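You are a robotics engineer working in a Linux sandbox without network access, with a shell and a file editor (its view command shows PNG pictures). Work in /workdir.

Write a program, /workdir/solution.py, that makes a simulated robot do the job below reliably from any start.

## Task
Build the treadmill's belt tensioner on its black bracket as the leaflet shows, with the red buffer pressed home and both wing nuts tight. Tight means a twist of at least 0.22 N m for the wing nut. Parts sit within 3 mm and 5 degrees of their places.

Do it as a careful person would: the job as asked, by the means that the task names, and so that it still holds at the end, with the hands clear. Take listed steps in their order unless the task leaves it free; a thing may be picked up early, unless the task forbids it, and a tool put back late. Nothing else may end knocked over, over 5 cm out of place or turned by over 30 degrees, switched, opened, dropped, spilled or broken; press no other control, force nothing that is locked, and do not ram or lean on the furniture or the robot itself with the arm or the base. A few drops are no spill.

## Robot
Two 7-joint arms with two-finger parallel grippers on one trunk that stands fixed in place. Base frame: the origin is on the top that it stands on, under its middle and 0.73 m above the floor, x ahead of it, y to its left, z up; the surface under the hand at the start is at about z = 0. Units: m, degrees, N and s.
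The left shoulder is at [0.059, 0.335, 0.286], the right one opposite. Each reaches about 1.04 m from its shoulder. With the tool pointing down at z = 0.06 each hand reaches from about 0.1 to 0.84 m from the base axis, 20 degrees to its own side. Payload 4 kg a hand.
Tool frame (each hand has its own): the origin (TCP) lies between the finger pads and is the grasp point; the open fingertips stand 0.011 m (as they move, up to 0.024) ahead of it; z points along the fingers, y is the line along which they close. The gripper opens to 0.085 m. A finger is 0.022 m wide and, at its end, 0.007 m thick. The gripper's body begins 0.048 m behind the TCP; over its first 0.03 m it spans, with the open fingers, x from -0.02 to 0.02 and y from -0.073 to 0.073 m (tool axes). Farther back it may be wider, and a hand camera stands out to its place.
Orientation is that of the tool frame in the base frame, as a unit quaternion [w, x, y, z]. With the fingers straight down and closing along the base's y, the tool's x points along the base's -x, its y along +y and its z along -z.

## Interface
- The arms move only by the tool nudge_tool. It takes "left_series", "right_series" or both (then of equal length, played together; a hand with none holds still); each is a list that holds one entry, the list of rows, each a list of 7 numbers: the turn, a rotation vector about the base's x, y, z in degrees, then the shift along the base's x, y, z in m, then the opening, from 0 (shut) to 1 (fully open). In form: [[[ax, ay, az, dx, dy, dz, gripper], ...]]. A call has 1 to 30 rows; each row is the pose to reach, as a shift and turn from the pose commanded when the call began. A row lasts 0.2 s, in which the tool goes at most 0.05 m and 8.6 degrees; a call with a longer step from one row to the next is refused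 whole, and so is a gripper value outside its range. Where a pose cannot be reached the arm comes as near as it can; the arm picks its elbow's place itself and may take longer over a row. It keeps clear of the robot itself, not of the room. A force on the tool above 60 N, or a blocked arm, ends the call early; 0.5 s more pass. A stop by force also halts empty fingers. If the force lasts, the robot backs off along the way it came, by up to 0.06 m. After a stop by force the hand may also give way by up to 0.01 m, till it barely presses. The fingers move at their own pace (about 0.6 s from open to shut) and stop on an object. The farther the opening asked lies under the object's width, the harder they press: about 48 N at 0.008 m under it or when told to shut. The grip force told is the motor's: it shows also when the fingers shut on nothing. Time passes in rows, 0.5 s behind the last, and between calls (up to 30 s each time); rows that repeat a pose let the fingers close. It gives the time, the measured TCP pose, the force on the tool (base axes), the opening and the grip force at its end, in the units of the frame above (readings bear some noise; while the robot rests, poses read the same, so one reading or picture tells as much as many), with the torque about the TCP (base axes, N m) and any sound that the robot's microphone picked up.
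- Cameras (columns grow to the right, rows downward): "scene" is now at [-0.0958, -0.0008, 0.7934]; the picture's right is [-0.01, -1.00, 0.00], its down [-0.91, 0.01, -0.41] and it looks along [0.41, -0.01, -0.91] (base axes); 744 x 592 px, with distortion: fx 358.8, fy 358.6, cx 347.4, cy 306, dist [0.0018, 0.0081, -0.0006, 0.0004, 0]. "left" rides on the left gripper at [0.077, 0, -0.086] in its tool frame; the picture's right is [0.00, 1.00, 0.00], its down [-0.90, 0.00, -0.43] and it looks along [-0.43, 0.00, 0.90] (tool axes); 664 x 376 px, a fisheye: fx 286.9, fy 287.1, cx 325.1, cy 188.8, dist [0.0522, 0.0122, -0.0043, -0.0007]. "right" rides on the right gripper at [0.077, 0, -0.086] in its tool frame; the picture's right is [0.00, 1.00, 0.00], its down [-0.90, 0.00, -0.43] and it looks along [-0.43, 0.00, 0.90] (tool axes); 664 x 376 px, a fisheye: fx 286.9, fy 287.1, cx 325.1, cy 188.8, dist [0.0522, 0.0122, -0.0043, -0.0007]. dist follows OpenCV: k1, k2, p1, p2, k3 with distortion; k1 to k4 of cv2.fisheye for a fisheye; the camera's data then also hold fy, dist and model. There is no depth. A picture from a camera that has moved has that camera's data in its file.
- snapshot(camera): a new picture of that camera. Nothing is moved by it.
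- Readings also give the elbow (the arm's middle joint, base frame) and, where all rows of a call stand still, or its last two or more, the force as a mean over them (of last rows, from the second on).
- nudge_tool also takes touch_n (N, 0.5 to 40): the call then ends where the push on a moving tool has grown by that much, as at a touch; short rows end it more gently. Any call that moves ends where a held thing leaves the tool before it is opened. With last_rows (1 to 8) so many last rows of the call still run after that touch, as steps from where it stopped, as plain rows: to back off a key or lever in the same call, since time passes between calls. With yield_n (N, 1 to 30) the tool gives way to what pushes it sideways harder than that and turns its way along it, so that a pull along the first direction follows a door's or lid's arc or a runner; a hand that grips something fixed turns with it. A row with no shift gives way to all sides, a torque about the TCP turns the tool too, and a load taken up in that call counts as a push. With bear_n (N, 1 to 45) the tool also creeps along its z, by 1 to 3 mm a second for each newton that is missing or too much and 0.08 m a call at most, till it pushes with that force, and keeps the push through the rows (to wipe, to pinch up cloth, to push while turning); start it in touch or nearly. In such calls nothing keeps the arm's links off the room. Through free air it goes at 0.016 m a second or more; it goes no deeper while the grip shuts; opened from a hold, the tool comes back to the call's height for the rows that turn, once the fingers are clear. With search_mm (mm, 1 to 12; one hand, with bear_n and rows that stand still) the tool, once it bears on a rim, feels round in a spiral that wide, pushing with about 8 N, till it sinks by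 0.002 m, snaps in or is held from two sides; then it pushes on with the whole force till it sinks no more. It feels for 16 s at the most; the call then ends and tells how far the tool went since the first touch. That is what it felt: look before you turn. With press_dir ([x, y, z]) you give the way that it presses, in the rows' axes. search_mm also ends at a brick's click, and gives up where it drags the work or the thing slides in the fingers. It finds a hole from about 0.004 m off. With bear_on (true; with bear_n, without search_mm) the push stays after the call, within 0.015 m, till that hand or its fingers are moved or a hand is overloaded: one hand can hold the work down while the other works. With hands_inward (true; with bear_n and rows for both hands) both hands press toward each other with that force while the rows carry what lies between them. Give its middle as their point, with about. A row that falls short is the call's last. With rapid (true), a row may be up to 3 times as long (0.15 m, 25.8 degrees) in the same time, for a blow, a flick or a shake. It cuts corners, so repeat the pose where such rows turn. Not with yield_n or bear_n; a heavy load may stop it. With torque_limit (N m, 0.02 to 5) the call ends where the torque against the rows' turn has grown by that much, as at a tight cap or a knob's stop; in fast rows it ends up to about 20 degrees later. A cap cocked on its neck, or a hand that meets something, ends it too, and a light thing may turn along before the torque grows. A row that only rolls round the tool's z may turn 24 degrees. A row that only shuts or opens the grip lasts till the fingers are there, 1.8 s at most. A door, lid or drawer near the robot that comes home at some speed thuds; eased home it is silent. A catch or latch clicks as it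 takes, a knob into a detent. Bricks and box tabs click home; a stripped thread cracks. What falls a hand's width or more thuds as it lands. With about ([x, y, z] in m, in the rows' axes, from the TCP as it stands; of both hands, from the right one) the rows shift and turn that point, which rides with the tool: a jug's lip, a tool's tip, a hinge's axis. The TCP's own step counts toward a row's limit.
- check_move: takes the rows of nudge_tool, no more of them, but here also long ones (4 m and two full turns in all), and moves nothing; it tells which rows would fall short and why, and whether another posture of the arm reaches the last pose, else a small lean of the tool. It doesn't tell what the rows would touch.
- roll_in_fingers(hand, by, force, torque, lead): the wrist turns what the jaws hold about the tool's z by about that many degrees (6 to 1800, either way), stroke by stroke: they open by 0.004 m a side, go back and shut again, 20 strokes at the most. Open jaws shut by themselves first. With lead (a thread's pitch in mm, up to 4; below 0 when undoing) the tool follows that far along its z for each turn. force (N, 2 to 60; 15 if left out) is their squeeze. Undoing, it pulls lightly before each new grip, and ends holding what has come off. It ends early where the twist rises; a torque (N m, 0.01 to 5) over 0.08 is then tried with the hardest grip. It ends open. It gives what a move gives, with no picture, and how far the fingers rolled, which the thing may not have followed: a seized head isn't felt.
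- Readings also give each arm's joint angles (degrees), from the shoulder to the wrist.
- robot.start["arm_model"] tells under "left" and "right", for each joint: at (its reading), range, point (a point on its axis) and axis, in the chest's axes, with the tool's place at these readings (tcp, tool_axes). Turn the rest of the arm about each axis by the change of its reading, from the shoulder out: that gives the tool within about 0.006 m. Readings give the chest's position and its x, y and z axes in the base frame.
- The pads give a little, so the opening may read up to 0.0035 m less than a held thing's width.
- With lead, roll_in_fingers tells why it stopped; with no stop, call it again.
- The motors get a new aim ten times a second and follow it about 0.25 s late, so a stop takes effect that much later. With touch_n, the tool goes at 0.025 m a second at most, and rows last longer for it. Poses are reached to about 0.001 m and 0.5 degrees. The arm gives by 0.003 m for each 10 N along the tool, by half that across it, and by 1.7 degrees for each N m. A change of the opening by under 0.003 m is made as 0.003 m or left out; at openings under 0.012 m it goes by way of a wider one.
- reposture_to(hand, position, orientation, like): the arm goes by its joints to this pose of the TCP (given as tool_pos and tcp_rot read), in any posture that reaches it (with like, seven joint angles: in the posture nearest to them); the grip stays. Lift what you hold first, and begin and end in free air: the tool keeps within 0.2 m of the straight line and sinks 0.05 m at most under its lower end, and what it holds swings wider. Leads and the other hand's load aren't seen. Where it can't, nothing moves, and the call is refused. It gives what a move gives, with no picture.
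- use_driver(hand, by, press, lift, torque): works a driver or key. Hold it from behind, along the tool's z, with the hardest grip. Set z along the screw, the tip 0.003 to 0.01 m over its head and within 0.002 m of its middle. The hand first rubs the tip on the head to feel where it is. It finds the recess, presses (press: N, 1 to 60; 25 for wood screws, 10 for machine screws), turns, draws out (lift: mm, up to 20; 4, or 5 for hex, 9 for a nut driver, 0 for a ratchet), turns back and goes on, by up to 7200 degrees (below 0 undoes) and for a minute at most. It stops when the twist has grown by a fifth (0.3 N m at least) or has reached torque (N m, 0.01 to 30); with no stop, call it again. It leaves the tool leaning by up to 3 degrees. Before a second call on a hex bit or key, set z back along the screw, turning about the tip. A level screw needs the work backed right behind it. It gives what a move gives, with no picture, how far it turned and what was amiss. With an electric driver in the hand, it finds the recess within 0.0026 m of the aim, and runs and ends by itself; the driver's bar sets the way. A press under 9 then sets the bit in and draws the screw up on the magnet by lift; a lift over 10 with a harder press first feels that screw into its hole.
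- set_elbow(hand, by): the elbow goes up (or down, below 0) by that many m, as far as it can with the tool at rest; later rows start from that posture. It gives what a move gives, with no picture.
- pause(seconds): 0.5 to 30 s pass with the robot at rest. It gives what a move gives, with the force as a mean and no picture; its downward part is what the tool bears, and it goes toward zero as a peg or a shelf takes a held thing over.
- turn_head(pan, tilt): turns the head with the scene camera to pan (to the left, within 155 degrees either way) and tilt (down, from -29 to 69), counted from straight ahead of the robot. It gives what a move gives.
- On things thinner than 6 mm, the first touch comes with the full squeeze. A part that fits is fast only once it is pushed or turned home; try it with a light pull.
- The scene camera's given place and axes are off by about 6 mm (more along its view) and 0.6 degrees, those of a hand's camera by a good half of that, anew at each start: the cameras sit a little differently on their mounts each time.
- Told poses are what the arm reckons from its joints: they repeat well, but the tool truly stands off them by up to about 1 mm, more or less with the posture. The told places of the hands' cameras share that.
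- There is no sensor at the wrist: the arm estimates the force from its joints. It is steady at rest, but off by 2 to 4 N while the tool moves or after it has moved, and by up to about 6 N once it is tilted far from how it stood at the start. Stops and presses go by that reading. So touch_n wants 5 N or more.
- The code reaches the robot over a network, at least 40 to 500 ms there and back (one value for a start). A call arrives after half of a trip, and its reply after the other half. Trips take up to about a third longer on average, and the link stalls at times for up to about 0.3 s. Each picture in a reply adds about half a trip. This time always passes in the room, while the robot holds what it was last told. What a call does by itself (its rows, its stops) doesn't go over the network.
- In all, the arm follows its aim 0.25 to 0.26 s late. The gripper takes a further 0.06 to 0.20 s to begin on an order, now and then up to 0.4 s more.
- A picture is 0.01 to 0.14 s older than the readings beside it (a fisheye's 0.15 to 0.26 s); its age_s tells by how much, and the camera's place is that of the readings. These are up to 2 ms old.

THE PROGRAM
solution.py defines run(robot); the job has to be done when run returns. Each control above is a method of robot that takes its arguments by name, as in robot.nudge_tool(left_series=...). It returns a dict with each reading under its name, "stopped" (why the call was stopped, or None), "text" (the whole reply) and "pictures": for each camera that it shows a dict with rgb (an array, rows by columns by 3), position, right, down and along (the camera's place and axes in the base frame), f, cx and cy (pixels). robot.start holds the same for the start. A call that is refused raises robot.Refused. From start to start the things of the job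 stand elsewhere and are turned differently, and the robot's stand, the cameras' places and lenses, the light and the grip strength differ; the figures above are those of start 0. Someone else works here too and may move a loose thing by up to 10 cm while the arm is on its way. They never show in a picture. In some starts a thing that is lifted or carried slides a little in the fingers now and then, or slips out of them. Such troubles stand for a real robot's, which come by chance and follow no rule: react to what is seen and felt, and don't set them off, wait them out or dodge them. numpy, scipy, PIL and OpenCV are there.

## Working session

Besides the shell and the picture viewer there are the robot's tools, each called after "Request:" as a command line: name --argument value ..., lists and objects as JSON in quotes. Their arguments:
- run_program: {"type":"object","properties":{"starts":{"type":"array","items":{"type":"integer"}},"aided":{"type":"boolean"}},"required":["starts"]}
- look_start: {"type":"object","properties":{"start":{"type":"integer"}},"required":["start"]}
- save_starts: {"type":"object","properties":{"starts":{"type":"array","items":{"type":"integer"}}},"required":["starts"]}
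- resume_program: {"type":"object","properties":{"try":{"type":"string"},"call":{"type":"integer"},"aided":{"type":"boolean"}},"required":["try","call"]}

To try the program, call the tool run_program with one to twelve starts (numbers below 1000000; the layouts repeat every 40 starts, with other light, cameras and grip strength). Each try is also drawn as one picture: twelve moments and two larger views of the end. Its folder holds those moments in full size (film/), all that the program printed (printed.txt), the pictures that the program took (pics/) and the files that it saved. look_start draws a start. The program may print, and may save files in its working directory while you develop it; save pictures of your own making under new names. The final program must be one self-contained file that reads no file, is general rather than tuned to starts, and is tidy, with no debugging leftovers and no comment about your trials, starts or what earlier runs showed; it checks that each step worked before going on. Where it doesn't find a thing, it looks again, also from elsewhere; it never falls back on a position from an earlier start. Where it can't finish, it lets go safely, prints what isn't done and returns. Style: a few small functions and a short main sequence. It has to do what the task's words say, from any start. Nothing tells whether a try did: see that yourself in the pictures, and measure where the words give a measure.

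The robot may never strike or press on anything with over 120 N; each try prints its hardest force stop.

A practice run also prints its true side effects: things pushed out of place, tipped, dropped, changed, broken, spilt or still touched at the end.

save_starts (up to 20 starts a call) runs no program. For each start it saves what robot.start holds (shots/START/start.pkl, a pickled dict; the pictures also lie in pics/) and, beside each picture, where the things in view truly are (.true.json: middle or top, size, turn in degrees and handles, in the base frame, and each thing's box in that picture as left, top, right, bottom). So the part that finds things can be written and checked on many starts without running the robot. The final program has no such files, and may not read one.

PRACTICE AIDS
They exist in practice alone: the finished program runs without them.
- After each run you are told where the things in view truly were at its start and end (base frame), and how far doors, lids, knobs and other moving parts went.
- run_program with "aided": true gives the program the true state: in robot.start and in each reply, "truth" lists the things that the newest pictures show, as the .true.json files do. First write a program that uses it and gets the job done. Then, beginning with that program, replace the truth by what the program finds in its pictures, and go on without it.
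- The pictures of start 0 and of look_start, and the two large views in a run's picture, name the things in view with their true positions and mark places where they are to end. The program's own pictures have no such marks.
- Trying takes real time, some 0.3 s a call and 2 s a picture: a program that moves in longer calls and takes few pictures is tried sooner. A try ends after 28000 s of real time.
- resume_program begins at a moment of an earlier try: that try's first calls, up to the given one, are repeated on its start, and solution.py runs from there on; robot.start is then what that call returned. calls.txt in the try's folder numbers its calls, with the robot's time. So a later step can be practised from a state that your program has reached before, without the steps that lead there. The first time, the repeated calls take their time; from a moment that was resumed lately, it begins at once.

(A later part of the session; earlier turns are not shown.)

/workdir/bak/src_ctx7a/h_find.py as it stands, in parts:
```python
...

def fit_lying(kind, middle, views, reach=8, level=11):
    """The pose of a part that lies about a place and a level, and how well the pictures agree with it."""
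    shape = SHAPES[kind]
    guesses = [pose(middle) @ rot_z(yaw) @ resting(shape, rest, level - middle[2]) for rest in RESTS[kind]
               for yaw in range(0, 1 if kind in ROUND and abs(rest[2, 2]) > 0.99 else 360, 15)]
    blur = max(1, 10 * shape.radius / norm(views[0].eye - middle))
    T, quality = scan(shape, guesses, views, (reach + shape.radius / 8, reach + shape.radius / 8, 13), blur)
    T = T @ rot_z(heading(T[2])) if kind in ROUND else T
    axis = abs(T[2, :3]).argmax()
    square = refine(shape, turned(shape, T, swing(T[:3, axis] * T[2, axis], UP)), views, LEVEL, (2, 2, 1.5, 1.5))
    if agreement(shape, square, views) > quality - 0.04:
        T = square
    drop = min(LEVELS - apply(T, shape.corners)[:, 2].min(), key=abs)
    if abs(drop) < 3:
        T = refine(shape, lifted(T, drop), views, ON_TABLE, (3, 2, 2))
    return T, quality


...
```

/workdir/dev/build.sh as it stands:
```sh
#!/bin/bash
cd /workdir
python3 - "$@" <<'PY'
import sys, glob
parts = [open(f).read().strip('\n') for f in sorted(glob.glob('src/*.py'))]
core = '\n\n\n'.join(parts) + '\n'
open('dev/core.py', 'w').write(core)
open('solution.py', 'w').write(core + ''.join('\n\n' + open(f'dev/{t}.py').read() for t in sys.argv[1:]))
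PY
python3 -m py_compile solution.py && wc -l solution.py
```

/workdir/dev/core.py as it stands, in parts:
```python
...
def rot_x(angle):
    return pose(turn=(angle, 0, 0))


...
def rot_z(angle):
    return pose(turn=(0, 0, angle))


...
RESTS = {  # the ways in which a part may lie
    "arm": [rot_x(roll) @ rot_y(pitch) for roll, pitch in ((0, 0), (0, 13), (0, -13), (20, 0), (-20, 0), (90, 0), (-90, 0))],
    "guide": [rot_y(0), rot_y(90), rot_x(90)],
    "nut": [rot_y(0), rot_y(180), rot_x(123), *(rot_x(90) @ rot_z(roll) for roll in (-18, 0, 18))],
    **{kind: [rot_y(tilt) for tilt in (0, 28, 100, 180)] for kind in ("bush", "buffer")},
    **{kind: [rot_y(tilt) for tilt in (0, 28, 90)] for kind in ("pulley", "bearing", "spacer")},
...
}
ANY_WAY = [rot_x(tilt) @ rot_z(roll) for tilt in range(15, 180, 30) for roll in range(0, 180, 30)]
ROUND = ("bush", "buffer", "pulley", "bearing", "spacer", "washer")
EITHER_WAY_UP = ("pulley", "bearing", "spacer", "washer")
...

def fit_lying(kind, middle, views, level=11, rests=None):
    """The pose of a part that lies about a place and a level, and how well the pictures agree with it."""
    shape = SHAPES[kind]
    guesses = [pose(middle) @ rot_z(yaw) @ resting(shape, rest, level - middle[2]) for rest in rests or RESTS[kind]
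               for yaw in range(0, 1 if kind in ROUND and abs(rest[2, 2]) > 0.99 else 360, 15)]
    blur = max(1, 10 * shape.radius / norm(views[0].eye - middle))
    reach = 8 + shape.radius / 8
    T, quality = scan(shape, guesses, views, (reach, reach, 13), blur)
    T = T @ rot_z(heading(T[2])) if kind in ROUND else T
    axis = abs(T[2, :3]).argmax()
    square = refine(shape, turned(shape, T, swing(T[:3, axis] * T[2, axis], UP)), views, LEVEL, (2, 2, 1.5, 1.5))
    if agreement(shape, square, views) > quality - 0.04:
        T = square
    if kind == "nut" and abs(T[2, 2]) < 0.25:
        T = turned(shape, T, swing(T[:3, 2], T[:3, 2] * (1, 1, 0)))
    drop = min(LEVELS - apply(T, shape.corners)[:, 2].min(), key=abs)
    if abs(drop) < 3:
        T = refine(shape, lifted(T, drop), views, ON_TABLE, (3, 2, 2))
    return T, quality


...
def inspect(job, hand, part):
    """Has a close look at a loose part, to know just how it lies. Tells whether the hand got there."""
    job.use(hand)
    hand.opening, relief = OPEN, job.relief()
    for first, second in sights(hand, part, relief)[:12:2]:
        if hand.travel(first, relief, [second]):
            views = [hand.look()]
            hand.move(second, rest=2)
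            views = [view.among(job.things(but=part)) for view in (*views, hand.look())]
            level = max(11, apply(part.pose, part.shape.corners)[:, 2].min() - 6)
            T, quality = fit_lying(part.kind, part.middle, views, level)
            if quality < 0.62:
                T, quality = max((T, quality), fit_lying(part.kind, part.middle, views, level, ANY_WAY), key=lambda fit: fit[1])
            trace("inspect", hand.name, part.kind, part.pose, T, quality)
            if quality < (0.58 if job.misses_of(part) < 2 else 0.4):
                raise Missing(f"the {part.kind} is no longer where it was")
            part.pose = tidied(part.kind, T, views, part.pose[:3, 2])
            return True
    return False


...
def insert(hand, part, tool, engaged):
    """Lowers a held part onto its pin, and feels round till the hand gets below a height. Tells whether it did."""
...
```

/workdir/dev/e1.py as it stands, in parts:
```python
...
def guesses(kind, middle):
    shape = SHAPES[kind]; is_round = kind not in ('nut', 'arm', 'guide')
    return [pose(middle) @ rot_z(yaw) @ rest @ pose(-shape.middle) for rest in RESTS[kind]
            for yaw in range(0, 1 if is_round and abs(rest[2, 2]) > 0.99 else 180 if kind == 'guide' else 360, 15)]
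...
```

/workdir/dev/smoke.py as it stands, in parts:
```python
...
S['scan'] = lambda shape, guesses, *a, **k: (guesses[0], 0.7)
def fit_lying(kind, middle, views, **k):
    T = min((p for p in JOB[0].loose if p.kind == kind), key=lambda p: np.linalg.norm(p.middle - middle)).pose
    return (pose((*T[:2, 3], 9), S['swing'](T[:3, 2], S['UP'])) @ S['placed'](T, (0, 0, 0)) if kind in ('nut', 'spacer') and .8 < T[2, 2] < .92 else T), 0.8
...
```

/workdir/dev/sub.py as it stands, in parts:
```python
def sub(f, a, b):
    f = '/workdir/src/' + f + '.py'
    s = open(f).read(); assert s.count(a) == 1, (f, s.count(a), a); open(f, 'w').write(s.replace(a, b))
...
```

```bash
cd /workdir && cat dev/e20.py dev/e25.py dev/tr.sh dev/ins.sh dev/tools.py dev/rd.py dev/st.py
```

```text
from rd import *
ims=[]
for a in sys.argv[1:]:
    run,ns=a.split(':'); V=views(run)
    for n in map(int,ns.split(',')):
        v=min(V,key=lambda v:abs(v.n-n))
        t=min(true(v,'nut'),key=lambda t:norm(t[0]-v.tool[:3,3]))
        print(run,v.n,t[0],{k:t[1][k] for k in t[1] if k not in('name','centre','box')})
        ims.append(overlay(v,[],t[0],half=40,s=4,text=f'{run[-2:]} {v.n}'))
grid(ims,5)
from rd import *
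ims=[]
for a in sys.argv[2:]:
    run,ns=a.split(':'); V=views(run)
    for n in map(int,ns.split(',')):
        v=min(V,key=lambda v:abs(v.n-n))
        ts=true(v,sys.argv[1])
        if not ts: print('not in view',v.n); continue
        t=min(ts,key=lambda t:norm(t[0]-v.tool[:3,3]))
        print(run,v.n,t[0],{k:t[1][k] for k in t[1] if k not in('name','centre','box')})
        ims.append(overlay(v,[],t[0],half=85,s=2,text=f'{run[-2:]} {v.n}'))
grid(ims,4)
#!/bin/bash
# tr.sh RUN FROM TO [pattern to drop]
awk -v a=$2 -v b=$3 '$1>=a && $1<=b' /workdir/runs/$1/trace.txt | grep -v "check:" | grep -vE "${4:-XXXX}" | cut -c1-${W:-170}
#!/bin/bash
# compact view of insertions: ins.sh RUN FROM TO
awk -v a=$2 -v b=$3 '$1>=a && $1<=b' /workdir/runs/$1/trace.txt | python3 -c "
import sys,re
out=''
for l in sys.stdin:
    w=l.split(); k=w[2]
    if k=='plan': out+=f'\n{w[0]} {w[3][0]} w{w[5]} {float(w[7]):.0f}>{float(w[9]):.0f}'
    elif k=='grip': out+=f' g{w[3][:-1]}'
    elif k=='held': out+=(' SLID '+w[7]+w[8] if float(w[9])>float(w[6]) and float(w[9])>=float(w[12]) else ' TURNED '+w[10]+w[11] if float(w[12])>float(w[6]) else '')
    elif k=='base': pass
    elif k=='peck': out+=f' k{w[4].split(\",\")[2]}'
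    elif k=='push': out+=f' push{w[3].split(\",\")[2]}'
    elif k=='laid': out+=' laid'
    elif k=='shove': out+=' SHOVE'
    elif k=='press': out+=f' P{w[3]}:{float(w[4]):.1f}'
    elif k=='FITTED': out+=' OK'
    elif k=='survey': out+=' [survey]'
    elif k=='!' and 'check:' not in l and 'torque grew' not in l: out+=' !'+(' '.join(w[5:])[-26:] if 'STOP' not in l else 'STOP '+l.split(':',1)[1][5:20].strip())
print(out)
"
import sys, pickle, time
sys.path.insert(0, '/workdir/dev')
from core import *
import core
core.trace = lambda *a, **k: None
np.set_printoptions(suppress=True, precision=2, linewidth=170)
def load(run, name='log.pkl'):
    return pickle.load(open(f'/workdir/runs/{run}/{name}', 'rb'))
def err(mount):
    E = inv(MOUNT) @ mount
    return np.r_[E[:3, 3], turn_of(E)]
def show(T):
    return f'{T[:3, 3]} tilt {angle_between(T[:3, 2], UP):.1f} az {heading(T[:3, 2]):.0f} yaw {heading(T[:3, 0]):.1f}'
def overlay(v, items, centre, half=45, s=4, text=''):
    c = np.round(v.project(np.array(centre, float))).astype(int)
    im = cv2.getRectSubPix((v.rgb[:, :, ::-1] * 255).astype(np.uint8), (2 * half + 1, 2 * half + 1), (float(c[0]), float(c[1])))
    im = cv2.resize(im, None, fx=s, fy=s, interpolation=cv2.INTER_CUBIC)
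    for shape, T in items:
        for u in (v.outline(shape, T)[1] - c + half + .5) * s - .5:
            cv2.circle(im, tuple(int(k) for k in np.round(u)), 1 if s > 2.5 else 0, (255, 0, 255), -1)
    cv2.putText(im, text, (3, 13), 0, 0.45, (0, 255, 255), 1)
    return im
def grid(ims, cols, out='/tmp/s.png'):
    h, w = max(i.shape[0] for i in ims), max(i.shape[1] for i in ims)
    ims = [np.pad(i, ((0, h - i.shape[0]), (0, w - i.shape[1]), (0, 0))) for i in ims]
    while len(ims) % cols: ims.append(0 * ims[0])
    cv2.imwrite(out, np.vstack([np.hstack(ims[i:i + cols]) for i in range(0, len(ims), cols)]))
def calls(run, name='calls'):
    out = []
    with open(f'/workdir/runs/{run}/{name}.pkl', 'rb') as f:
        while True:
            try: out.append(pickle.load(f))
            except EOFError: return out
"""Views of a logged run, with truth."""
from data import *
def views(run):
    C=calls(run); out=[]
    for n,(name,args,r) in enumerate(C):
        if isinstance(r,dict) and 'left_finger_gap' in r: last=r
        if name=='snapshot':
            h=args['camera']; gap=1000*last[h+'_finger_gap']
            v=View(r['pictures'][h],gap); v.n,v.hand,v.gap,v.truth=n,h,gap,r.get('truth') or []; v.force=last[h+'_finger_force']; out.append(v)
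    f=f'/tmp/mounts_{run}.pkl'
    if os.path.exists(f): M=pickle.load(open(f,'rb'))
    else:
        M={h:find_mount([v for v in out if v.hand==h and v.gap>84][:4]) for h in('left','right')}; pickle.dump(M,open(f,'wb'))
    for v in out: v.mount=M[v.hand]
    return out
def true(v,kind):
    return [(1000*np.array(t['centre']),t) for t in v.truth if NAMES.get(t['name'])==kind]
"""Rebuilds the job as it stood at a fetch of a logged run."""
from tools import *
def state(run,n):
    Tr=calls(run,'trace'); C=calls(run)
    i=max(k for k,(c,a,m) in enumerate(Tr) if a[0]=='fetch' and c<=n); m=Tr[i][2]
    class R: start=C[0][2]
    job=Job(R); job.board=m['board']; job.ground=Relief([(s,job.board) for s in (BOARD,PLATE,BEHIND)],job.ground)
    job.fitted=[Part(k,T) for k,T in m['fitted']]; job.loose=[Part(k,T) for k,T in m['loose']]
    kind=Tr[i][1][1]; step=next(s for s in STEPS if s.kind==kind)
    a=next(a for c,a,_ in Tr[i:] if a[0]=='inspect')
    part=min((p for p in job.loose if p.kind==kind),key=lambda p:norm((p.pose-a[3])[:3,3])); part.pose=tidied(kind,a[4],[]) if kind!='guide' else a[4]
    return job,step,part
def picture(job,part,half=110,s=3,extra=()):
    h=job.relief().heights; x,y=(part.middle[:2]-Relief.corner).astype(int)
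    im=cv2.applyColorMap(np.uint8(np.clip(np.sqrt(h[x-half:x+half,y-half:y+half])*28,0,255)),cv2.COLORMAP_TURBO)[::-1,::-1]
    im=cv2.resize(im.copy(),None,fx=s,fy=s,interpolation=cv2.INTER_NEAREST)
    for p in extra: cv2.circle(im,(int((half-(p[1]-part.middle[1]))*s),int((half-(p[0]-part.middle[0]))*s)),1,(255,255,255),-1)
    return im
if __name__=='__main__':
    ims=[]
    for a in sys.argv[1:]:
        run,n=a.split(':'); job,step,part=state(run,int(n)); relief=job.relief()
        print(a,part.kind,show(part.pose))
        holds={h:[x for f in FACES[part.kind] for x in holds_on(f,part,h,relief)] for h in job.hands}
        print('  holds',{h.name:(len(holds[h]),sorted({(x.width,round(lean_of(part.pose@inv(x.grip)))) for x in holds[h]})[:6]) for h in holds})
        for goals in job.goal_sets(part,step):
            P=ranked_plans({h:0 for h in job.hands},holds,goals,job.relief(but=part))
            print('  ',len(goals.poses),len(P),[(round(c),h.name[0],round(lean_of(part.pose@inv(x.grip))),round(lean_of(g@inv(x.grip)))) for c,h,x,g in P[:3]],end=';')
        print(); im=picture(job,part,s=2); cv2.putText(im,a[9:],(3,15),0,.5,(255,255,255)); ims.append(im)
    grid(ims,4)
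```

```bash
cd /workdir && export OMP_NUM_THREADS=1 && dev/py e20.py 021_start132:511,513,544,546,579 2>&1 | tail; grep -n "nut\|inspect\|laid\|plan" runs/021_start132/trace.txt | awk '$1+0>0' | tail -40 | cut -c1-200
```

```text
021_start132 511 [ 487. -243.   14.] {'size': [0.04, 0.016, 0.02], 'yaw': 131.0, 'tilt': 146, 'foot_top_z': [-0.004, 0.032]}
021_start132 513 [ 487. -243.   14.] {'size': [0.04, 0.016, 0.02], 'yaw': 131.0, 'tilt': 146, 'foot_top_z': [-0.004, 0.032]}
021_start132 544 [ 487. -243.   14.] {'size': [0.04, 0.016, 0.02], 'yaw': 131.0, 'tilt': 146, 'foot_top_z': [-0.004, 0.032]}
021_start132 546 [ 487. -243.   14.] {'size': [0.04, 0.016, 0.02], 'yaw': 131.0, 'tilt': 146, 'foot_top_z': [-0.004, 0.032]}
021_start132 579 [ 487. -243.   14.] {'size': [0.04, 0.016, 0.02], 'yaw': 131.0, 'tilt': 146, 'foot_top_z': [-0.004, 0.032]}
175:473 894s plan right 15.33 25 lean 0.00 then 0.01 <250.8,-88.8,76.1 -0.0,-0.0,0.5>
185:495 927s fetch nut
186:500 935s inspect right nut <475.4,-256.2,17.0 31.7,108.9,108.9> <478.4,-257.4,17.2 52.8,109.1,120.5> 0.73
187:502 942s plan right 129.55 39 lean 0.00 then 63.00 <380.0,-49.7,12.6 -7.2,-37.9,-158.8>
191:508 951s ! nut: the fingers did not get hold of the nut
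192:508 951s fetch nut
193:513 959s inspect right nut <478.9,-256.9,17.2 52.3,109.7,120.8> <484.3,-248.9,24.0 -89.6,-156.1,-0.0> 0.45
194:513 959s ! nut: the nut is no longer where it was
195:539 997s survey <250.2,4.7,17.0 0.0,-0.0,-89.9> guide [ 300. -348.   40.] nut [ 481. -242.   13.]
196:539 997s fetch nut
197:546 1018s inspect right nut <470.6,-242.8,12.8 65.9,74.4,74.4> <484.2,-249.0,24.3 -90.9,-155.4,-0.0> 0.46
198:546 1018s ! nut: the nut could not be taken as it lay
199:546 1018s fetch nut
200:551 1025s inspect right nut <484.2,-249.0,24.3 -90.9,-155.4,-0.0> <484.5,-248.9,24.3 -156.8,88.4,0.0> 0.46
201:551 1025s ! nut: the nut could not be taken as it lay
202:551 1025s fetch nut
203:556 1034s inspect right nut <484.5,-248.9,24.3 -156.8,88.4,0.0> <484.4,-248.9,24.1 -156.4,89.1,0.0> 0.46
204:556 1034s ! nut: the nut could not be taken as it lay
205:556 1034s fetch nut
206:561 1042s inspect right nut <484.4,-248.9,24.1 -156.4,89.1,0.0> <484.6,-248.9,24.1 -156.7,88.5,0.0> 0.47
207:561 1042s ! nut: the nut could not be taken as it lay
208:561 1042s fetch nut
209:566 1050s inspect right nut <484.6,-248.9,24.1 -156.7,88.5,0.0> <484.3,-248.9,24.1 -89.8,-156.0,-0.0> 0.46
210:566 1050s ! nut: the nut could not be taken as it lay
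211:566 1050s fetch nut
212:571 1059s inspect right nut <484.3,-248.9,24.1 -89.8,-156.0,-0.0> <484.3,-248.8,24.9 -88.7,-156.6,-0.0> 0.45
213:571 1059s ! nut: the nut could not be taken as it lay
214:571 1059s fetch nut
215:576 1067s inspect right nut <484.3,-248.8,24.9 -88.7,-156.6,-0.0> <484.4,-248.9,24.2 -156.5,88.9,0.0> 0.46
216:576 1067s ! nut: the nut could not be taken as it lay
217:576 1067s fetch nut
218:581 1075s inspect right nut <484.4,-248.9,24.2 -156.5,88.9,0.0> <484.4,-249.1,24.3 -89.2,-156.4,-0.0> 0.47
219:581 1075s ! nut: the nut could not be taken as it lay
220:581 1075s fetch nut
221:586 1084s inspect right nut <484.4,-249.1,24.3 -89.2,-156.4,-0.0> <484.5,-249.0,24.3 -156.4,89.0,0.0> 0.46
222:586 1084s ! nut: the nut could not be taken as it lay
223:586 1084s fetch nut
224:591 1092s inspect right nut <484.5,-249.0,24.3 -156.4,89.0,0.0> <484.3,-248.9,23.9 -89.5,-156.2,-0.0> 0.45
225:591 1092s ! nut: the nut could not be taken as it lay
226:593 1098s ! Not done: nut, guide
```

View /tmp/s.png

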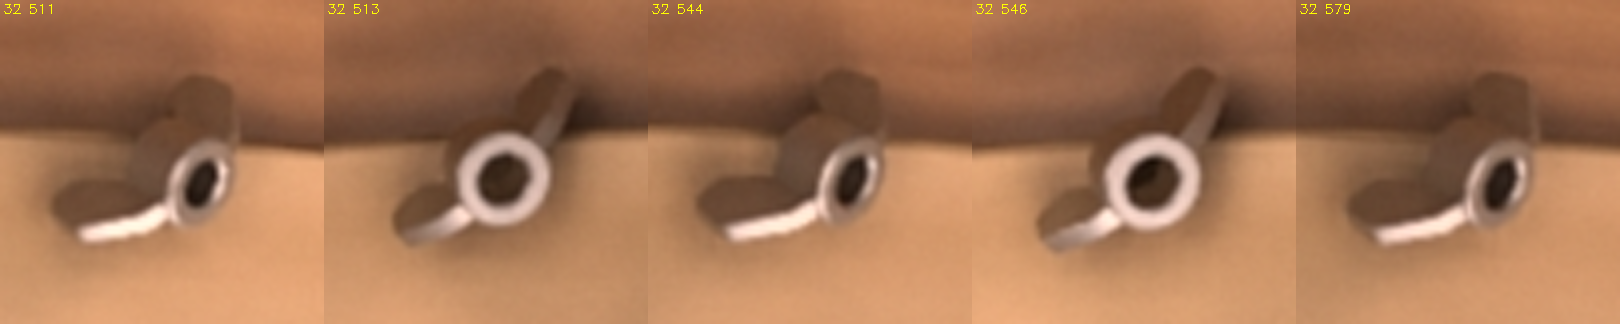

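```bash
cd /workdir && export OMP_NUM_THREADS=1 && cp -r src bak/src_ctx8a && cat > /tmp/p.py <<'EOF'
import sys; sys.path.insert(0,'/workdir/dev')
from sub import *
sub('h_find','ANY_WAY = [rot_x(tilt) @ rot_z(roll) for tilt in range(15, 180, 30) for roll in range(0, 180, 30)]\n','')
sub('h_find','level=11, rests=None):','level=11):')
sub('h_find','for rest in rests or RESTS[kind]','for rest in RESTS[kind]')
sub('k_take','''            if quality < 0.62:
                T, quality = max((T, quality), fit_lying(part.kind, part.middle, views, level, ANY_WAY), key=lambda fit: fit[1])
''','')
EOF
cat dev/sub.py; python3 /tmp/p.py && sed -i 's/def fit_lying(kind, middle, views, \*\*k)/def fit_lying(kind, middle, views, *a, **k)/' dev/smoke.py && dev/build.sh t_log t_dev && dev/py smoke.py 63 2>&1 | tail -5 && dev/py smoke.py 77 2>&1 | tail -5
```

```text
def sub(f, a, b):
    f = '/workdir/src/' + f + '.py'
    s = open(f).read(); assert s.count(a) == 1, (f, s.count(a), a); open(f, 'w').write(s.replace(a, b))
def cut(f, a, b, new):
    """Replaces from the start of a up to (not including) b."""
    f = '/workdir/src/' + f + '.py'
    s = open(f).read(); assert s.count(a) == 1, (f, s.count(a), a); i = s.index(a); j = s.index(b, i + 1) if b else len(s)
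    open(f, 'w').write(s[:i] + new + s[j:])
1613 solution.py
fitted 12
fitted 12
```

Request:
run_program --starts '[162,174,188,183,199,170,180,193,192,184,171,182]' --aided true

```text
start 162: the program ran to its end; ended at 338 s after 202 calls; force stops 0; side effects: none; picture: runs/022_start162/film.png
truly, at the start (base frame, m): pivot bush middle [0.122, 0.01, 0.011], turned -103.0 degrees; swing arm middle [0.302, 0.349, 0.046], turned -144.0 degrees; thick washer middle [0.38, 0.2, 0.019], turned -90.0 degrees; axle spacer middle [0.243, -0.11, 0.015], turned -101.0 degrees; ball bearing middle [0.22, -0.17, 0.022], turned -90.0 degrees; idler pulley middle [0.099, -0.138, 0.014], turned 43.0 degrees; ball bearing middle [0.385, -0.17, 0.022], turned -90.0 degrees; thick washer middle [0.38, -0.095, 0.019], turned -90.0 degrees; belt guide middle [0.133, -0.242, 0.009], turned 35.0 degrees; stop buffer middle [0.171, 0.284, 0.016], turned -107.0 degrees; wing nut middle [0.37, 0.095, 0.019], turned -90.0 degrees; wing nut middle [0.419, -0.023, 0.017], turned 178.0 degrees; tensioner leaflet middle [0.6, 0.25, 0.133], turned -90.0 degrees; tensioner parts board middle [0.335, 0.05, 0.011], turned -90.0 degrees; tensioner bracket middle [0.25, 0.05, 0.035], turned -90.0 degrees; peg tin middle [0.61, -0.16, 0.02], turned -90.0 degrees
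truly, at the end (base frame, m): pivot bush middle [0.252, 0.105, 0.028], turned -129.0 degrees; swing arm middle [0.253, 0.06, 0.077], turned -92.0 degrees; thick washer middle [0.38, 0.2, 0.019], turned -90.0 degrees; axle spacer middle [0.243, -0.11, 0.015], turned -101.0 degrees; ball bearing middle [0.22, -0.17, 0.022], turned -90.0 degrees; idler pulley middle [0.099, -0.138, 0.014], turned 43.0 degrees; ball bearing middle [0.385, -0.17, 0.022], turned -90.0 degrees; thick washer middle [0.38, -0.095, 0.019], turned -90.0 degrees; belt guide middle [0.133, -0.242, 0.009], turned 35.0 degrees; stop buffer middle [0.251, 0.055, 0.029], turned 37.0 degrees; wing nut middle [0.371, 0.095, 0.019], turned -90.0 degrees; wing nut middle [0.417, -0.023, 0.017], turned 178.0 degrees; serviette middle [0.09, -0.723, 0.017], its own corners [[0.093, -0.654, 0.003], [0.021, -0.71, 0.001], [0.07, -0.859, 0.001], [0.17, -0.72, 0.001]], 34% lying open; teal t-shirt middle [0.532, -0.628, 0.022], its own corners (two of the hem, then the upper outer ends) [[0.574, -0.648, 0.001], [0.539, -0.614, 0.022], [0.616, -0.695, 0.003], [0.564, -0.554, 0.001]], the middle of its top edge [0.432, -0.706, 0.004], 24% lying open
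167 arm: the arm sticks on its pin
178 arm: the arm sticks on its pin
202 Not done: arm, washer, nut, spacer, bearing, pulley, bearing, washer, nut, guide

start 174: the program ran to its end; ended at 1250 s after 746 calls; force stops 0; side effects: none; picture: runs/022_start174/film.png
truly, at the start (base frame, m): pivot bush middle [0.178, 0.223, 0.017], turned -159.0 degrees; swing arm middle [0.31, 0.155, 0.054], turned -170.0 degrees; thick washer middle [0.38, 0.05, 0.019], turned -90.0 degrees; axle spacer middle [0.163, -0.017, 0.008], turned 91.0 degrees; ball bearing middle [0.22, -0.32, 0.022], turned -90.0 degrees; idler pulley middle [0.292, -0.3, 0.023], turned 135.0 degrees; ball bearing middle [0.385, -0.32, 0.022], turned -90.0 degrees; thick washer middle [0.38, -0.245, 0.019], turned -90.0 degrees; belt guide middle [0.208, -0.451, 0.009], turned -121.0 degrees; stop buffer middle [0.155, 0.063, 0.012], turned 51.0 degrees; wing nut middle [0.325, -0.076, 0.017], turned 70.0 degrees; wing nut middle [0.447, -0.316, 0.017], turned -127.0 degrees; tensioner leaflet middle [0.6, 0.1, 0.133], turned -90.0 degrees; tensioner parts board middle [0.335, -0.1, 0.011], turned -90.0 degrees; tensioner bracket middle [0.25, -0.1, 0.035], turned -90.0 degrees; peg tin middle [0.61, -0.31, 0.02], turned -90.0 degrees
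truly, at the end (base frame, m): swing arm middle [0.25, -0.094, 0.062], turned -93.0 degrees; thick washer middle [0.252, -0.047, 0.041], turned -80.0 degrees; idler pulley middle [0.248, -0.141, 0.063], turned 147.0 degrees; ball bearing middle [0.249, -0.141, 0.073], turned -45.0 degrees; thick washer middle [0.248, -0.141, 0.079], turned -71.0 degrees; belt guide middle [0.251, -0.185, 0.048], turned 90.0 degrees; wing nut middle [0.251, -0.046, 0.053], turned -141.0 degrees; wing nut middle [0.248, -0.141, 0.092], turned -78.0 degrees; teal t-shirt middle [0.532, -0.778, 0.022], its own corners (two of the hem, then the upper outer ends) [[0.574, -0.798, 0.001], [0.539, -0.764, 0.022], [0.616, -0.845, 0.003], [0.564, -0.704, 0.001]], the middle of its top edge [0.432, -0.856, 0.004], 24% lying open; serviette middle [0.09, -0.873, 0.017], its own corners [[0.093, -0.804, 0.003], [0.021, -0.86, 0.001], [0.07, -1.009, 0.001], [0.17, -0.87, 0.001]], 34% lying open
322 spacer: the right hand was stopped on its way

start 188: the program ran to its end; ended at 2258 s after 1076 calls; force stops 0; side effects: none; picture: runs/022_start188/film.png
truly, at the start (base frame, m): pivot bush middle [0.207, 0.262, 0.02], turned 129.0 degrees; swing arm middle [0.297, 0.193, 0.053], turned -90.0 degrees; thick washer middle [0.38, 0.1, 0.019], turned -90.0 degrees; axle spacer middle [0.124, -0.034, 0.006], turned -105.0 degrees; ball bearing middle [0.22, -0.27, 0.022], turned -90.0 degrees; idler pulley middle [0.101, -0.131, 0.014], turned 38.0 degrees; ball bearing middle [0.385, -0.27, 0.022], turned -90.0 degrees; thick washer middle [0.38, -0.195, 0.019], turned -90.0 degrees; belt guide middle [0.132, -0.238, 0.009], turned 135.0 degrees; stop buffer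 middle [0.28, 0.088, 0.021], turned 10.0 degrees; wing nut middle [0.476, 0.086, 0.017], turned 84.0 degrees; wing nut middle [0.438, -0.1, 0.017], turned 100.0 degrees; tensioner leaflet middle [0.603, 0.124, 0.133], turned -90.0 degrees; peg tin middle [0.61, -0.26, 0.02], turned -90.0 degrees; peg middle [0.59, -0.35, 0.008], turned -6.0 degrees; peg middle [0.595, -0.405, 0.008], turned 5.0 degrees
truly, at the end (base frame, m): swing arm middle [0.251, -0.046, 0.062], turned -92.0 degrees; thick washer middle [0.252, 0.002, 0.041], turned -88.0 degrees; idler pulley middle [0.249, -0.093, 0.063], turned 67.0 degrees; ball bearing middle [0.249, -0.093, 0.072], turned -54.0 degrees; thick washer middle [0.248, -0.094, 0.079], turned -69.0 degrees; belt guide middle [0.249, -0.136, 0.048], turned -91.0 degrees; stop buffer middle [0.251, -0.048, 0.029], turned 1.0 degrees; wing nut middle [0.252, 0.002, 0.053], turned -82.0 degrees; wing nut middle [0.249, -0.093, 0.092], turned 118.0 degrees; teal t-shirt middle [0.532, -0.728, 0.022], its own corners (two of the hem, then the upper outer ends) [[0.574, -0.748, 0.001], [0.539, -0.714, 0.022], [0.616, -0.795, 0.003], [0.564, -0.654, 0.001]], the middle of its top edge [0.432, -0.806, 0.004], 24% lying open; serviette middle [0.09, -0.823, 0.017], its own corners [[0.093, -0.754, 0.003], [0.021, -0.81, 0.001], [0.07, -0.959, 0.001], [0.17, -0.82, 0.001]], 34% lying open
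195 nut: the nut is no longer where it was
390 spacer: the spacer is no longer where it was
427 spacer: the spacer is no longer where it was
466 spacer: the spacer could not be taken as it lay
552 spacer: the spacer could not be taken as it lay
764 nut: the nut is no longer where it was
802 nut: the nut could not be taken as it lay
919 guide: the guide is no longer where it was
957 guide: the guide is no longer where it was
995 guide: the guide could not be taken as it lay

start 183: the program ran to its end; ended at 1459 s after 755 calls; force stops 0; side effects: none; picture: runs/022_start183/film.png
truly, at the start (base frame, m): pivot bush middle [0.235, 0.49, 0.02], turned 92.0 degrees; swing arm middle [0.125, 0.474, 0.042], turned 26.0 degrees; thick washer middle [0.38, 0.4, 0.019], turned -90.0 degrees; axle spacer middle [0.17, 0.266, 0.01], turned -2.0 degrees; ball bearing middle [0.22, 0.03, 0.022], turned -90.0 degrees; idler pulley middle [0.1, 0.197, 0.014], turned -105.0 degrees; ball bearing middle [0.385, 0.03, 0.022], turned -90.0 degrees; thick washer middle [0.38, 0.105, 0.019], turned -90.0 degrees; belt guide middle [0.103, 0.035, 0.031], turned 9.0 degrees; stop buffer middle [0.291, 0.466, 0.021], turned 23.0 degrees; wing nut middle [0.344, 0.473, 0.017], turned 133.0 degrees; wing nut middle [0.459, 0.207, 0.017], turned -109.0 degrees; tensioner leaflet middle [0.6, 0.45, 0.133], turned -90.0 degrees; peg middle [0.59, -0.05, 0.008], turned -6.0 degrees; peg tin middle [0.61, 0.04, 0.02], turned -90.0 degrees; tensioner parts board middle [0.335, 0.25, 0.011], turned -90.0 degrees
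truly, at the end (base frame, m): swing arm middle [0.251, 0.26, 0.062], turned -92.0 degrees; thick washer middle [0.252, 0.306, 0.041], turned -111.0 degrees; idler pulley middle [0.25, 0.212, 0.063], turned -9.0 degrees; ball bearing middle [0.25, 0.213, 0.072], turned -60.0 degrees; thick washer middle [0.25, 0.212, 0.079], turned -77.0 degrees; belt guide middle [0.251, 0.169, 0.048], turned -91.0 degrees; wing nut middle [0.252, 0.307, 0.053], turned 138.0 degrees; wing nut middle [0.249, 0.212, 0.092], turned 149.0 degrees; serviette middle [0.09, -0.523, 0.017], its own corners [[0.093, -0.454, 0.003], [0.021, -0.51, 0.001], [0.07, -0.659, 0.001], [0.17, -0.52, 0.001]], 34% lying open

start 199: the program ran to its end; ended at 1174 s after 692 calls; force stops 0; side effects: none; picture: runs/022_start199/film.png
truly, at the start (base frame, m): pivot bush middle [0.05, 0.072, 0.011], turned -17.0 degrees; swing arm middle [0.21, 0.185, 0.044], turned -91.0 degrees; thick washer middle [0.38, 0.0, 0.019], turned -90.0 degrees; axle spacer middle [0.161, -0.204, 0.006], turned -104.0 degrees; ball bearing middle [0.22, -0.37, 0.022], turned -90.0 degrees; idler pulley middle [0.3, -0.32, 0.023], turned -90.0 degrees; ball bearing middle [0.385, -0.37, 0.022], turned -90.0 degrees; thick washer middle [0.38, -0.295, 0.019], turned -90.0 degrees; belt guide middle [0.097, -0.456, 0.031], turned 151.0 degrees; stop buffer middle [0.167, -0.014, 0.012], turned -11.0 degrees; wing nut middle [0.35, -0.123, 0.017], turned -41.0 degrees; wing nut middle [0.446, -0.283, 0.017], turned -156.0 degrees; tensioner leaflet middle [0.6, 0.05, 0.133], turned -90.0 degrees; tensioner parts board middle [0.335, -0.15, 0.011], turned -90.0 degrees; tensioner bracket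 middle [0.25, -0.15, 0.035], turned -90.0 degrees; peg middle [0.59, -0.45, 0.008], turned -6.0 degrees
truly, at the end (base frame, m): swing arm middle [0.25, -0.142, 0.062], turned -92.0 degrees; thick washer middle [0.251, -0.094, 0.041], turned -91.0 degrees; idler pulley middle [0.249, -0.189, 0.063], turned -90.0 degrees; ball bearing middle [0.249, -0.189, 0.072], turned -41.0 degrees; thick washer middle [0.249, -0.188, 0.079], turned -50.0 degrees; belt guide middle [0.249, -0.232, 0.048], turned -91.0 degrees; stop buffer middle [0.251, -0.144, 0.029], turned -31.0 degrees; wing nut middle [0.251, -0.094, 0.053], turned 23.0 degrees; wing nut middle [0.249, -0.189, 0.092], turned -136.0 degrees; teal t-shirt middle [0.532, -0.828, 0.022], its own corners (two of the hem, then the upper outer ends) [[0.574, -0.848, 0.001], [0.539, -0.814, 0.022], [0.616, -0.895, 0.003], [0.564, -0.754, 0.001]], the middle of its top edge [0.432, -0.906, 0.004], 24% lying open

start 170: the program ran to its end; ended at 1325 s after 671 calls; force stops 1, the hardest at 60 N; side effects: none; picture: runs/022_start170/film.png
truly, at the start (base frame, m): pivot bush middle [0.108, 0.058, 0.011], turned -82.0 degrees; swing arm middle [0.227, 0.22, 0.05], turned -54.0 degrees; thick washer middle [0.33, 0.15, 0.019], turned -90.0 degrees; axle spacer middle [0.118, -0.02, 0.006], turned -161.0 degrees; ball bearing middle [0.17, -0.22, 0.022], turned -90.0 degrees; idler pulley middle [0.249, -0.187, 0.023], turned 113.0 degrees; ball bearing middle [0.335, -0.22, 0.022], turned -90.0 degrees; thick washer middle [0.33, -0.145, 0.019], turned -90.0 degrees; belt guide middle [0.023, -0.202, 0.031], turned -168.0 degrees; stop buffer middle [0.135, 0.252, 0.021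], turned -45.0 degrees; wing nut middle [0.352, 0.093, 0.017], turned -164.0 degrees; wing nut middle [0.343, -0.095, 0.017], turned -36.0 degrees; tensioner leaflet middle [0.55, 0.2, 0.133], turned -90.0 degrees; peg tin middle [0.56, -0.21, 0.02], turned -90.0 degrees; peg middle [0.54, -0.3, 0.008], turned -6.0 degrees; tensioner parts board middle [0.285, 0.0, 0.011], turned -90.0 degrees
truly, at the end (base frame, m): swing arm middle [0.201, 0.006, 0.062], turned -91.0 degrees; thick washer middle [0.202, 0.054, 0.041], turned -84.0 degrees; idler pulley middle [0.2, -0.041, 0.063], turned 106.0 degrees; ball bearing middle [0.2, -0.042, 0.072], turned -101.0 degrees; thick washer middle [0.2, -0.041, 0.079], turned -98.0 degrees; belt guide middle [0.201, -0.084, 0.048], turned 90.0 degrees; stop buffer middle [0.201, 0.004, 0.029], turned 37.0 degrees; wing nut middle [0.201, 0.054, 0.053], turned -127.0 degrees; wing nut middle [0.2, -0.041, 0.092], turned -76.0 degrees; teal t-shirt middle [0.482, -0.678, 0.022], its own corners (two of the hem, then the upper outer ends) [[0.524, -0.698, 0.001], [0.489, -0.664, 0.022], [0.566, -0.745, 0.003], [0.514, -0.604, 0.001]], the middle of its top edge [0.382, -0.756, 0.004], 24% lying open; serviette middle [0.04, -0.773, 0.017], its own corners [[0.043, -0.704, 0.003], [-0.029, -0.76, 0.001], [0.02, -0.909, 0.001], [0.12, -0.77, 0.001]], 34% lying open

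start 180: the program ran to its end; ended at 459 s after 283 calls; force stops 0; side effects: none; picture: runs/022_start180/film.png
truly, at the start (base frame, m): pivot bush middle [0.143, 0.083, 0.02], turned -14.0 degrees; swing arm middle [0.268, 0.188, 0.05], turned -166.0 degrees; thick washer middle [0.33, 0.1, 0.019], turned -90.0 degrees; axle spacer middle [0.131, -0.177, 0.015], turned -73.0 degrees; ball bearing middle [0.17, -0.27, 0.022], turned -90.0 degrees; idler pulley middle [0.051, -0.122, 0.014], turned -23.0 degrees; ball bearing middle [0.335, -0.27, 0.022], turned -90.0 degrees; thick washer middle [0.33, -0.195, 0.019], turned -90.0 degrees; belt guide middle [0.189, -0.362, 0.04], turned -72.0 degrees; stop buffer middle [0.008, 0.149, 0.012], turned -20.0 degrees; wing nut middle [0.43, -0.039, 0.017], turned -87.0 degrees; wing nut middle [0.373, -0.063, 0.017], turned -88.0 degrees; tensioner leaflet middle [0.55, 0.15, 0.133], turned -90.0 degrees; peg middle [0.54, -0.35, 0.008], turned -6.0 degrees; peg tin middle [0.56, -0.26, 0.02], turned -90.0 degrees; peg middle [0.545, -0.405, 0.008], turned 5.0 degrees
truly, at the end (base frame, m): pivot bush middle [0.201, 0.007, 0.028], turned 1.0 degrees; swing arm middle [0.201, -0.038, 0.077], turned -90.0 degrees; thick washer middle [0.33, 0.101, 0.019], turned -90.0 degrees; axle spacer middle [0.131, -0.176, 0.015], turned -73.0 degrees; ball bearing middle [0.17, -0.269, 0.022], turned -90.0 degrees; idler pulley middle [0.051, -0.122, 0.014], turned -23.0 degrees; ball bearing middle [0.335, -0.269, 0.022], turned -90.0 degrees; thick washer middle [0.33, -0.194, 0.019], turned -90.0 degrees; belt guide middle [0.189, -0.361, 0.04], turned -72.0 degrees; stop buffer middle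 [0.201, -0.043, 0.029], turned -52.0 degrees; wing nut middle [0.43, -0.036, 0.017], turned -87.0 degrees; wing nut middle [0.373, -0.06, 0.017], turned -88.0 degrees; teal t-shirt middle [0.482, -0.728, 0.022], its own corners (two of the hem, then the upper outer ends) [[0.524, -0.748, 0.001], [0.489, -0.714, 0.022], [0.566, -0.795, 0.003], [0.514, -0.654, 0.001]], the middle of its top edge [0.382, -0.806, 0.004], 24% lying open; serviette middle [0.04, -0.823, 0.017], its own corners [[0.043, -0.754, 0.003], [-0.029, -0.81, 0.001], [0.02, -0.959, 0.001], [0.12, -0.82, 0.001]], 34% lying open
245 arm: the arm sticks on its pin
257 arm: the arm sticks on its pin
283 Not done: arm, washer, nut, spacer, bearing, pulley, bearing, washer, nut, guide

start 193: the program ran to its end; ended at 1256 s after 729 calls; force stops 0; side effects: none; picture: runs/022_start193/film.png
truly, at the start (base frame, m): pivot bush middle [0.026, 0.224, 0.011], turned -58.0 degrees; swing arm middle [0.22, 0.344, 0.046], turned 77.0 degrees; thick washer middle [0.38, 0.2, 0.019], turned -90.0 degrees; axle spacer middle [0.137, -0.03, 0.006], turned -79.0 degrees; ball bearing middle [0.22, -0.17, 0.022], turned -90.0 degrees; idler pulley middle [0.141, 0.083, 0.014], turned 46.0 degrees; ball bearing middle [0.385, -0.17, 0.022], turned -90.0 degrees; thick washer middle [0.38, -0.095, 0.019], turned -90.0 degrees; belt guide middle [0.232, -0.229, 0.04], turned 73.0 degrees; stop buffer middle [0.131, 0.202, 0.012], turned -48.0 degrees; wing nut middle [0.439, 0.258, 0.017], turned -81.0 degrees; wing nut middle [0.482, -0.026, 0.017], turned 157.0 degrees; peg tin middle [0.61, -0.16, 0.02], turned -90.0 degrees; peg middle [0.59, -0.25, 0.008], turned -6.0 degrees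; tensioner leaflet middle [0.606, 0.228, 0.133], turned -90.0 degrees; peg middle [0.595, -0.305, 0.008], turned 5.0 degrees
truly, at the end (base frame, m): swing arm middle [0.25, 0.057, 0.062], turned -93.0 degrees; thick washer middle [0.251, 0.104, 0.041], turned -114.0 degrees; idler pulley middle [0.248, 0.01, 0.063], turned 58.0 degrees; ball bearing middle [0.248, 0.01, 0.073], turned -101.0 degrees; thick washer middle [0.248, 0.01, 0.079], turned -99.0 degrees; belt guide middle [0.248, -0.034, 0.048], turned 89.0 degrees; stop buffer middle [0.25, 0.055, 0.029], turned -37.0 degrees; wing nut middle [0.252, 0.105, 0.053], turned -68.0 degrees; wing nut middle [0.248, 0.01, 0.092], turned -121.0 degrees; serviette middle [0.09, -0.723, 0.017], its own corners [[0.093, -0.654, 0.003], [0.021, -0.71, 0.001], [0.07, -0.859, 0.001], [0.17, -0.72, 0.001]], 34% lying open; teal t-shirt middle [0.532, -0.628, 0.022], its own corners (two of the hem, then the upper outer ends) [[0.574, -0.648, 0.001], [0.539, -0.614, 0.022], [0.616, -0.695, 0.003], [0.564, -0.554, 0.001]], the middle of its top edge [0.432, -0.706, 0.004], 24% lying open

start 192: the program ran to its end; ended at 359 s after 134 calls; force stops 0; side effects: none; picture: runs/022_start192/film.png
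truly, at the start (base frame, m): pivot bush middle [0.035, 0.246, 0.011], turned 119.0 degrees; swing arm middle [0.258, 0.279, 0.049], turned 89.0 degrees; thick washer middle [0.38, 0.2, 0.019], turned -90.0 degrees; axle spacer middle [0.169, -0.063, 0.006], turned -58.0 degrees; ball bearing middle [0.22, -0.17, 0.022], turned -90.0 degrees; idler pulley middle [0.284, -0.1, 0.023], turned 155.0 degrees; ball bearing middle [0.385, -0.17, 0.022], turned -90.0 degrees; thick washer middle [0.38, -0.095, 0.019], turned -90.0 degrees; belt guide middle [0.315, -0.267, 0.04], turned -150.0 degrees; stop buffer middle [0.151, 0.033, 0.012], turned 143.0 degrees; wing nut middle [0.315, 0.241, 0.017], turned 123.0 degrees; wing nut middle [0.474, -0.013, 0.017], turned -119.0 degrees; tensioner leaflet middle [0.609, 0.245, 0.133], turned -90.0 degrees; peg tin middle [0.61, -0.16, 0.02], turned -90.0 degrees; tensioner parts board middle [0.335, 0.05, 0.011], turned -90.0 degrees; peg middle [0.59, -0.25, 0.008], turned -6.0 degrees
truly, at the end (base frame, m): pivot bush middle [0.02, 0.259, 0.011], turned 117.0 degrees; swing arm middle [0.258, 0.279, 0.049], turned 89.0 degrees; thick washer middle [0.38, 0.2, 0.019], turned -90.0 degrees; axle spacer middle [0.169, -0.063, 0.006], turned -58.0 degrees; ball bearing middle [0.22, -0.17, 0.022], turned -90.0 degrees; idler pulley middle [0.284, -0.1, 0.023], turned 155.0 degrees; ball bearing middle [0.385, -0.17, 0.022], turned -90.0 degrees; thick washer middle [0.38, -0.095, 0.019], turned -90.0 degrees; belt guide middle [0.315, -0.267, 0.04], turned -150.0 degrees; stop buffer middle [0.151, 0.033, 0.012], turned 143.0 degrees; wing nut middle [0.315, 0.241, 0.017], turned 123.0 degrees; wing nut middle [0.474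, -0.013, 0.017], turned -119.0 degrees; serviette middle [0.09, -0.723, 0.017], its own corners [[0.093, -0.654, 0.003], [0.021, -0.71, 0.001], [0.07, -0.859, 0.001], [0.17, -0.72, 0.001]], 34% lying open; teal t-shirt middle [0.532, -0.628, 0.022], its own corners (two of the hem, then the upper outer ends) [[0.574, -0.648, 0.001], [0.539, -0.614, 0.022], [0.616, -0.695, 0.003], [0.564, -0.554, 0.001]], the middle of its top edge [0.432, -0.706, 0.004], 24% lying open
46 bush: the bush could not be taken as it lay
63 bush: the bush could not be taken as it lay
134 Not done: bush, buffer, arm, washer, nut, spacer, bearing, pulley, bearing, washer, nut, guide

start 184: the program ran to its end; ended at 1706 s after 811 calls; force stops 0; side effects: none; picture: runs/022_start184/film.png
truly, at the start (base frame, m): pivot bush middle [0.038, 0.144, 0.011], turned 10.0 degrees; swing arm middle [0.258, 0.344, 0.049], turned 79.0 degrees; thick washer middle [0.33, 0.2, 0.019], turned -90.0 degrees; axle spacer middle [0.113, -0.067, 0.006], turned 174.0 degrees; ball bearing middle [0.17, -0.17, 0.022], turned -90.0 degrees; idler pulley middle [0.239, -0.113, 0.023], turned 148.0 degrees; ball bearing middle [0.335, -0.17, 0.022], turned -90.0 degrees; thick washer middle [0.33, -0.095, 0.019], turned -90.0 degrees; belt guide middle [0.16, -0.26, 0.04], turned -29.0 degrees; stop buffer middle [0.186, 0.363, 0.021], turned -145.0 degrees; wing nut middle [0.408, 0.125, 0.017], turned -117.0 degrees; wing nut middle [0.406, 0.023, 0.017], turned -36.0 degrees; peg tin middle [0.56, -0.16, 0.02], turned -90.0 degrees; peg middle [0.54, -0.25, 0.008], turned -6.0 degrees; tensioner parts board middle [0.285, 0.05, 0.011], turned -90.0 degrees; tensioner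 leaflet middle [0.555, 0.264, 0.133], turned -90.0 degrees
truly, at the end (base frame, m): swing arm middle [0.201, 0.057, 0.062], turned -92.0 degrees; thick washer middle [0.202, 0.104, 0.041], turned -118.0 degrees; idler pulley middle [0.199, 0.01, 0.063], turned 151.0 degrees; ball bearing middle [0.199, 0.009, 0.072], turned -80.0 degrees; thick washer middle [0.199, 0.009, 0.079], turned -97.0 degrees; belt guide middle [0.2, -0.033, 0.048], turned 89.0 degrees; stop buffer middle [0.201, 0.054, 0.029], turned -38.0 degrees; wing nut middle [0.201, 0.104, 0.053], turned 51.0 degrees; wing nut middle [0.199, 0.01, 0.092], turned -61.0 degrees; teal t-shirt middle [0.482, -0.628, 0.022], its own corners (two of the hem, then the upper outer ends) [[0.524, -0.648, 0.001], [0.489, -0.614, 0.022], [0.566, -0.695, 0.003], [0.514, -0.554, 0.001]], the middle of its top edge [0.382, -0.706, 0.004], 24% lying open; serviette middle [0.04, -0.723, 0.017], its own corners [[0.043, -0.654, 0.003], [-0.029, -0.71, 0.001], [0.02, -0.859, 0.001], [0.12, -0.72, 0.001]], 34% lying open
75 buffer: the buffer is no longer where it was
201 washer: the left hand was stopped on its way
279 nut: the right hand was stopped on its way
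413 spacer: the right hand was stopped on its way

start 171: the program ran to its end; ended at 1274 s after 690 calls; force stops 0; side effects: none; picture: runs/022_start171/film.png
truly, at the start (base frame, m): pivot bush middle [0.165, 0.171, 0.015], turned -2.0 degrees; swing arm middle [0.3, 0.262, 0.054], turned -90.0 degrees; thick washer middle [0.38, 0.2, 0.019], turned -90.0 degrees; axle spacer middle [0.154, 0.106, 0.006], turned -2.0 degrees; ball bearing middle [0.22, -0.17, 0.022], turned -90.0 degrees; idler pulley middle [0.152, -0.052, 0.018], turned -180.0 degrees; ball bearing middle [0.385, -0.17, 0.022], turned -90.0 degrees; thick washer middle [0.38, -0.095, 0.019], turned -90.0 degrees; belt guide middle [0.317, -0.186, 0.04], turned 6.0 degrees; stop buffer middle [0.151, 0.279, 0.012], turned -12.0 degrees; wing nut middle [0.351, 0.269, 0.017], turned 53.0 degrees; wing nut middle [0.338, -0.008, 0.017], turned 176.0 degrees; tensioner parts board middle [0.335, 0.05, 0.011], turned -90.0 degrees; tensioner bracket middle [0.25, 0.05, 0.035], turned -90.0 degrees; tensioner leaflet middle [0.604, 0.241, 0.133], turned -91.0 degrees; peg tin middle [0.61, -0.16, 0.02], turned -90.0 degrees
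truly, at the end (base frame, m): swing arm middle [0.25, 0.058, 0.062], turned -92.0 degrees; thick washer middle [0.251, 0.106, 0.041], turned -86.0 degrees; idler pulley middle [0.249, 0.011, 0.063], turned -167.0 degrees; ball bearing middle [0.249, 0.01, 0.073], turned -113.0 degrees; thick washer middle [0.248, 0.011, 0.079], turned -99.0 degrees; belt guide middle [0.251, -0.032, 0.048], turned -91.0 degrees; stop buffer middle [0.251, 0.055, 0.029], turned 49.0 degrees; wing nut middle [0.249, 0.011, 0.092], turned -61.0 degrees; wing nut middle [0.251, 0.105, 0.053], turned -139.0 degrees; serviette middle [0.09, -0.723, 0.017], its own corners [[0.093, -0.654, 0.003], [0.021, -0.71, 0.001], [0.07, -0.859, 0.001], [0.17, -0.72, 0.001]], 34% lying open; teal t-shirt middle [0.532, -0.628, 0.022], its own corners (two of the hem, then the upper outer ends) [[0.574, -0.648, 0.001], [0.539, -0.614, 0.022], [0.616, -0.695, 0.003], [0.564, -0.554, 0.001]], the middle of its top edge [0.432, -0.706, 0.004], 24% lying open

start 182: the program ran to its end; ended at 1377 s after 748 calls; force stops 0; side effects: none; picture: runs/022_start182/film.png
truly, at the start (base frame, m): pivot bush middle [0.299, 0.093, 0.02], turned -146.0 degrees; swing arm middle [0.145, 0.146, 0.037], turned -91.0 degrees; thick washer middle [0.38, 0.05, 0.019], turned -90.0 degrees; axle spacer middle [0.142, -0.215, 0.006], turned 176.0 degrees; ball bearing middle [0.22, -0.32, 0.022], turned -90.0 degrees; idler pulley middle [0.156, -0.271, 0.019], turned -90.0 degrees; ball bearing middle [0.385, -0.32, 0.022], turned -90.0 degrees; thick washer middle [0.38, -0.245, 0.019], turned -90.0 degrees; belt guide middle [0.21, -0.387, 0.04], turned 66.0 degrees; stop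 buffer middle [0.202, 0.184, 0.021], turned 141.0 degrees; wing nut middle [0.457, -0.008, 0.017], turned -121.0 degrees; wing nut middle [0.483, -0.208, 0.017], turned 102.0 degrees; tensioner leaflet middle [0.6, 0.1, 0.133], turned -90.0 degrees; tensioner parts board middle [0.335, -0.1, 0.011], turned -90.0 degrees; peg tin middle [0.61, -0.31, 0.02], turned -90.0 degrees; peg middle [0.59, -0.4, 0.008], turned -6.0 degrees
truly, at the end (base frame, m): pivot bush middle [0.252, -0.048, 0.028], turned -156.0 degrees; swing arm middle [0.251, -0.096, 0.062], turned -93.0 degrees; thick washer middle [0.252, -0.048, 0.041], turned -82.0 degrees; idler pulley middle [0.249, -0.144, 0.063], turned 163.0 degrees; ball bearing middle [0.249, -0.144, 0.072], turned -35.0 degrees; thick washer middle [0.249, -0.144, 0.079], turned -70.0 degrees; belt guide middle [0.252, -0.186, 0.048], turned 90.0 degrees; stop buffer middle [0.252, -0.098, 0.029], turned 112.0 degrees; wing nut middle [0.252, -0.048, 0.053], turned -83.0 degrees; wing nut middle [0.249, -0.144, 0.092], turned -77.0 degrees; teal t-shirt middle [0.532, -0.778, 0.022], its own corners (two of the hem, then the upper outer ends) [[0.574, -0.798, 0.001], [0.539, -0.764, 0.022], [0.616, -0.845, 0.003], [0.564, -0.704, 0.001]], the middle of its top edge [0.432, -0.856, 0.004], 24% lying open; serviette middle [0.09, -0.873, 0.017], its own corners [[0.093, -0.804, 0.003], [0.021, -0.86, 0.001], [0.07, -1.009, 0.001], [0.17, -0.87, 0.001]], 34% lying open
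189 nut: the right hand was stopped on its way
```

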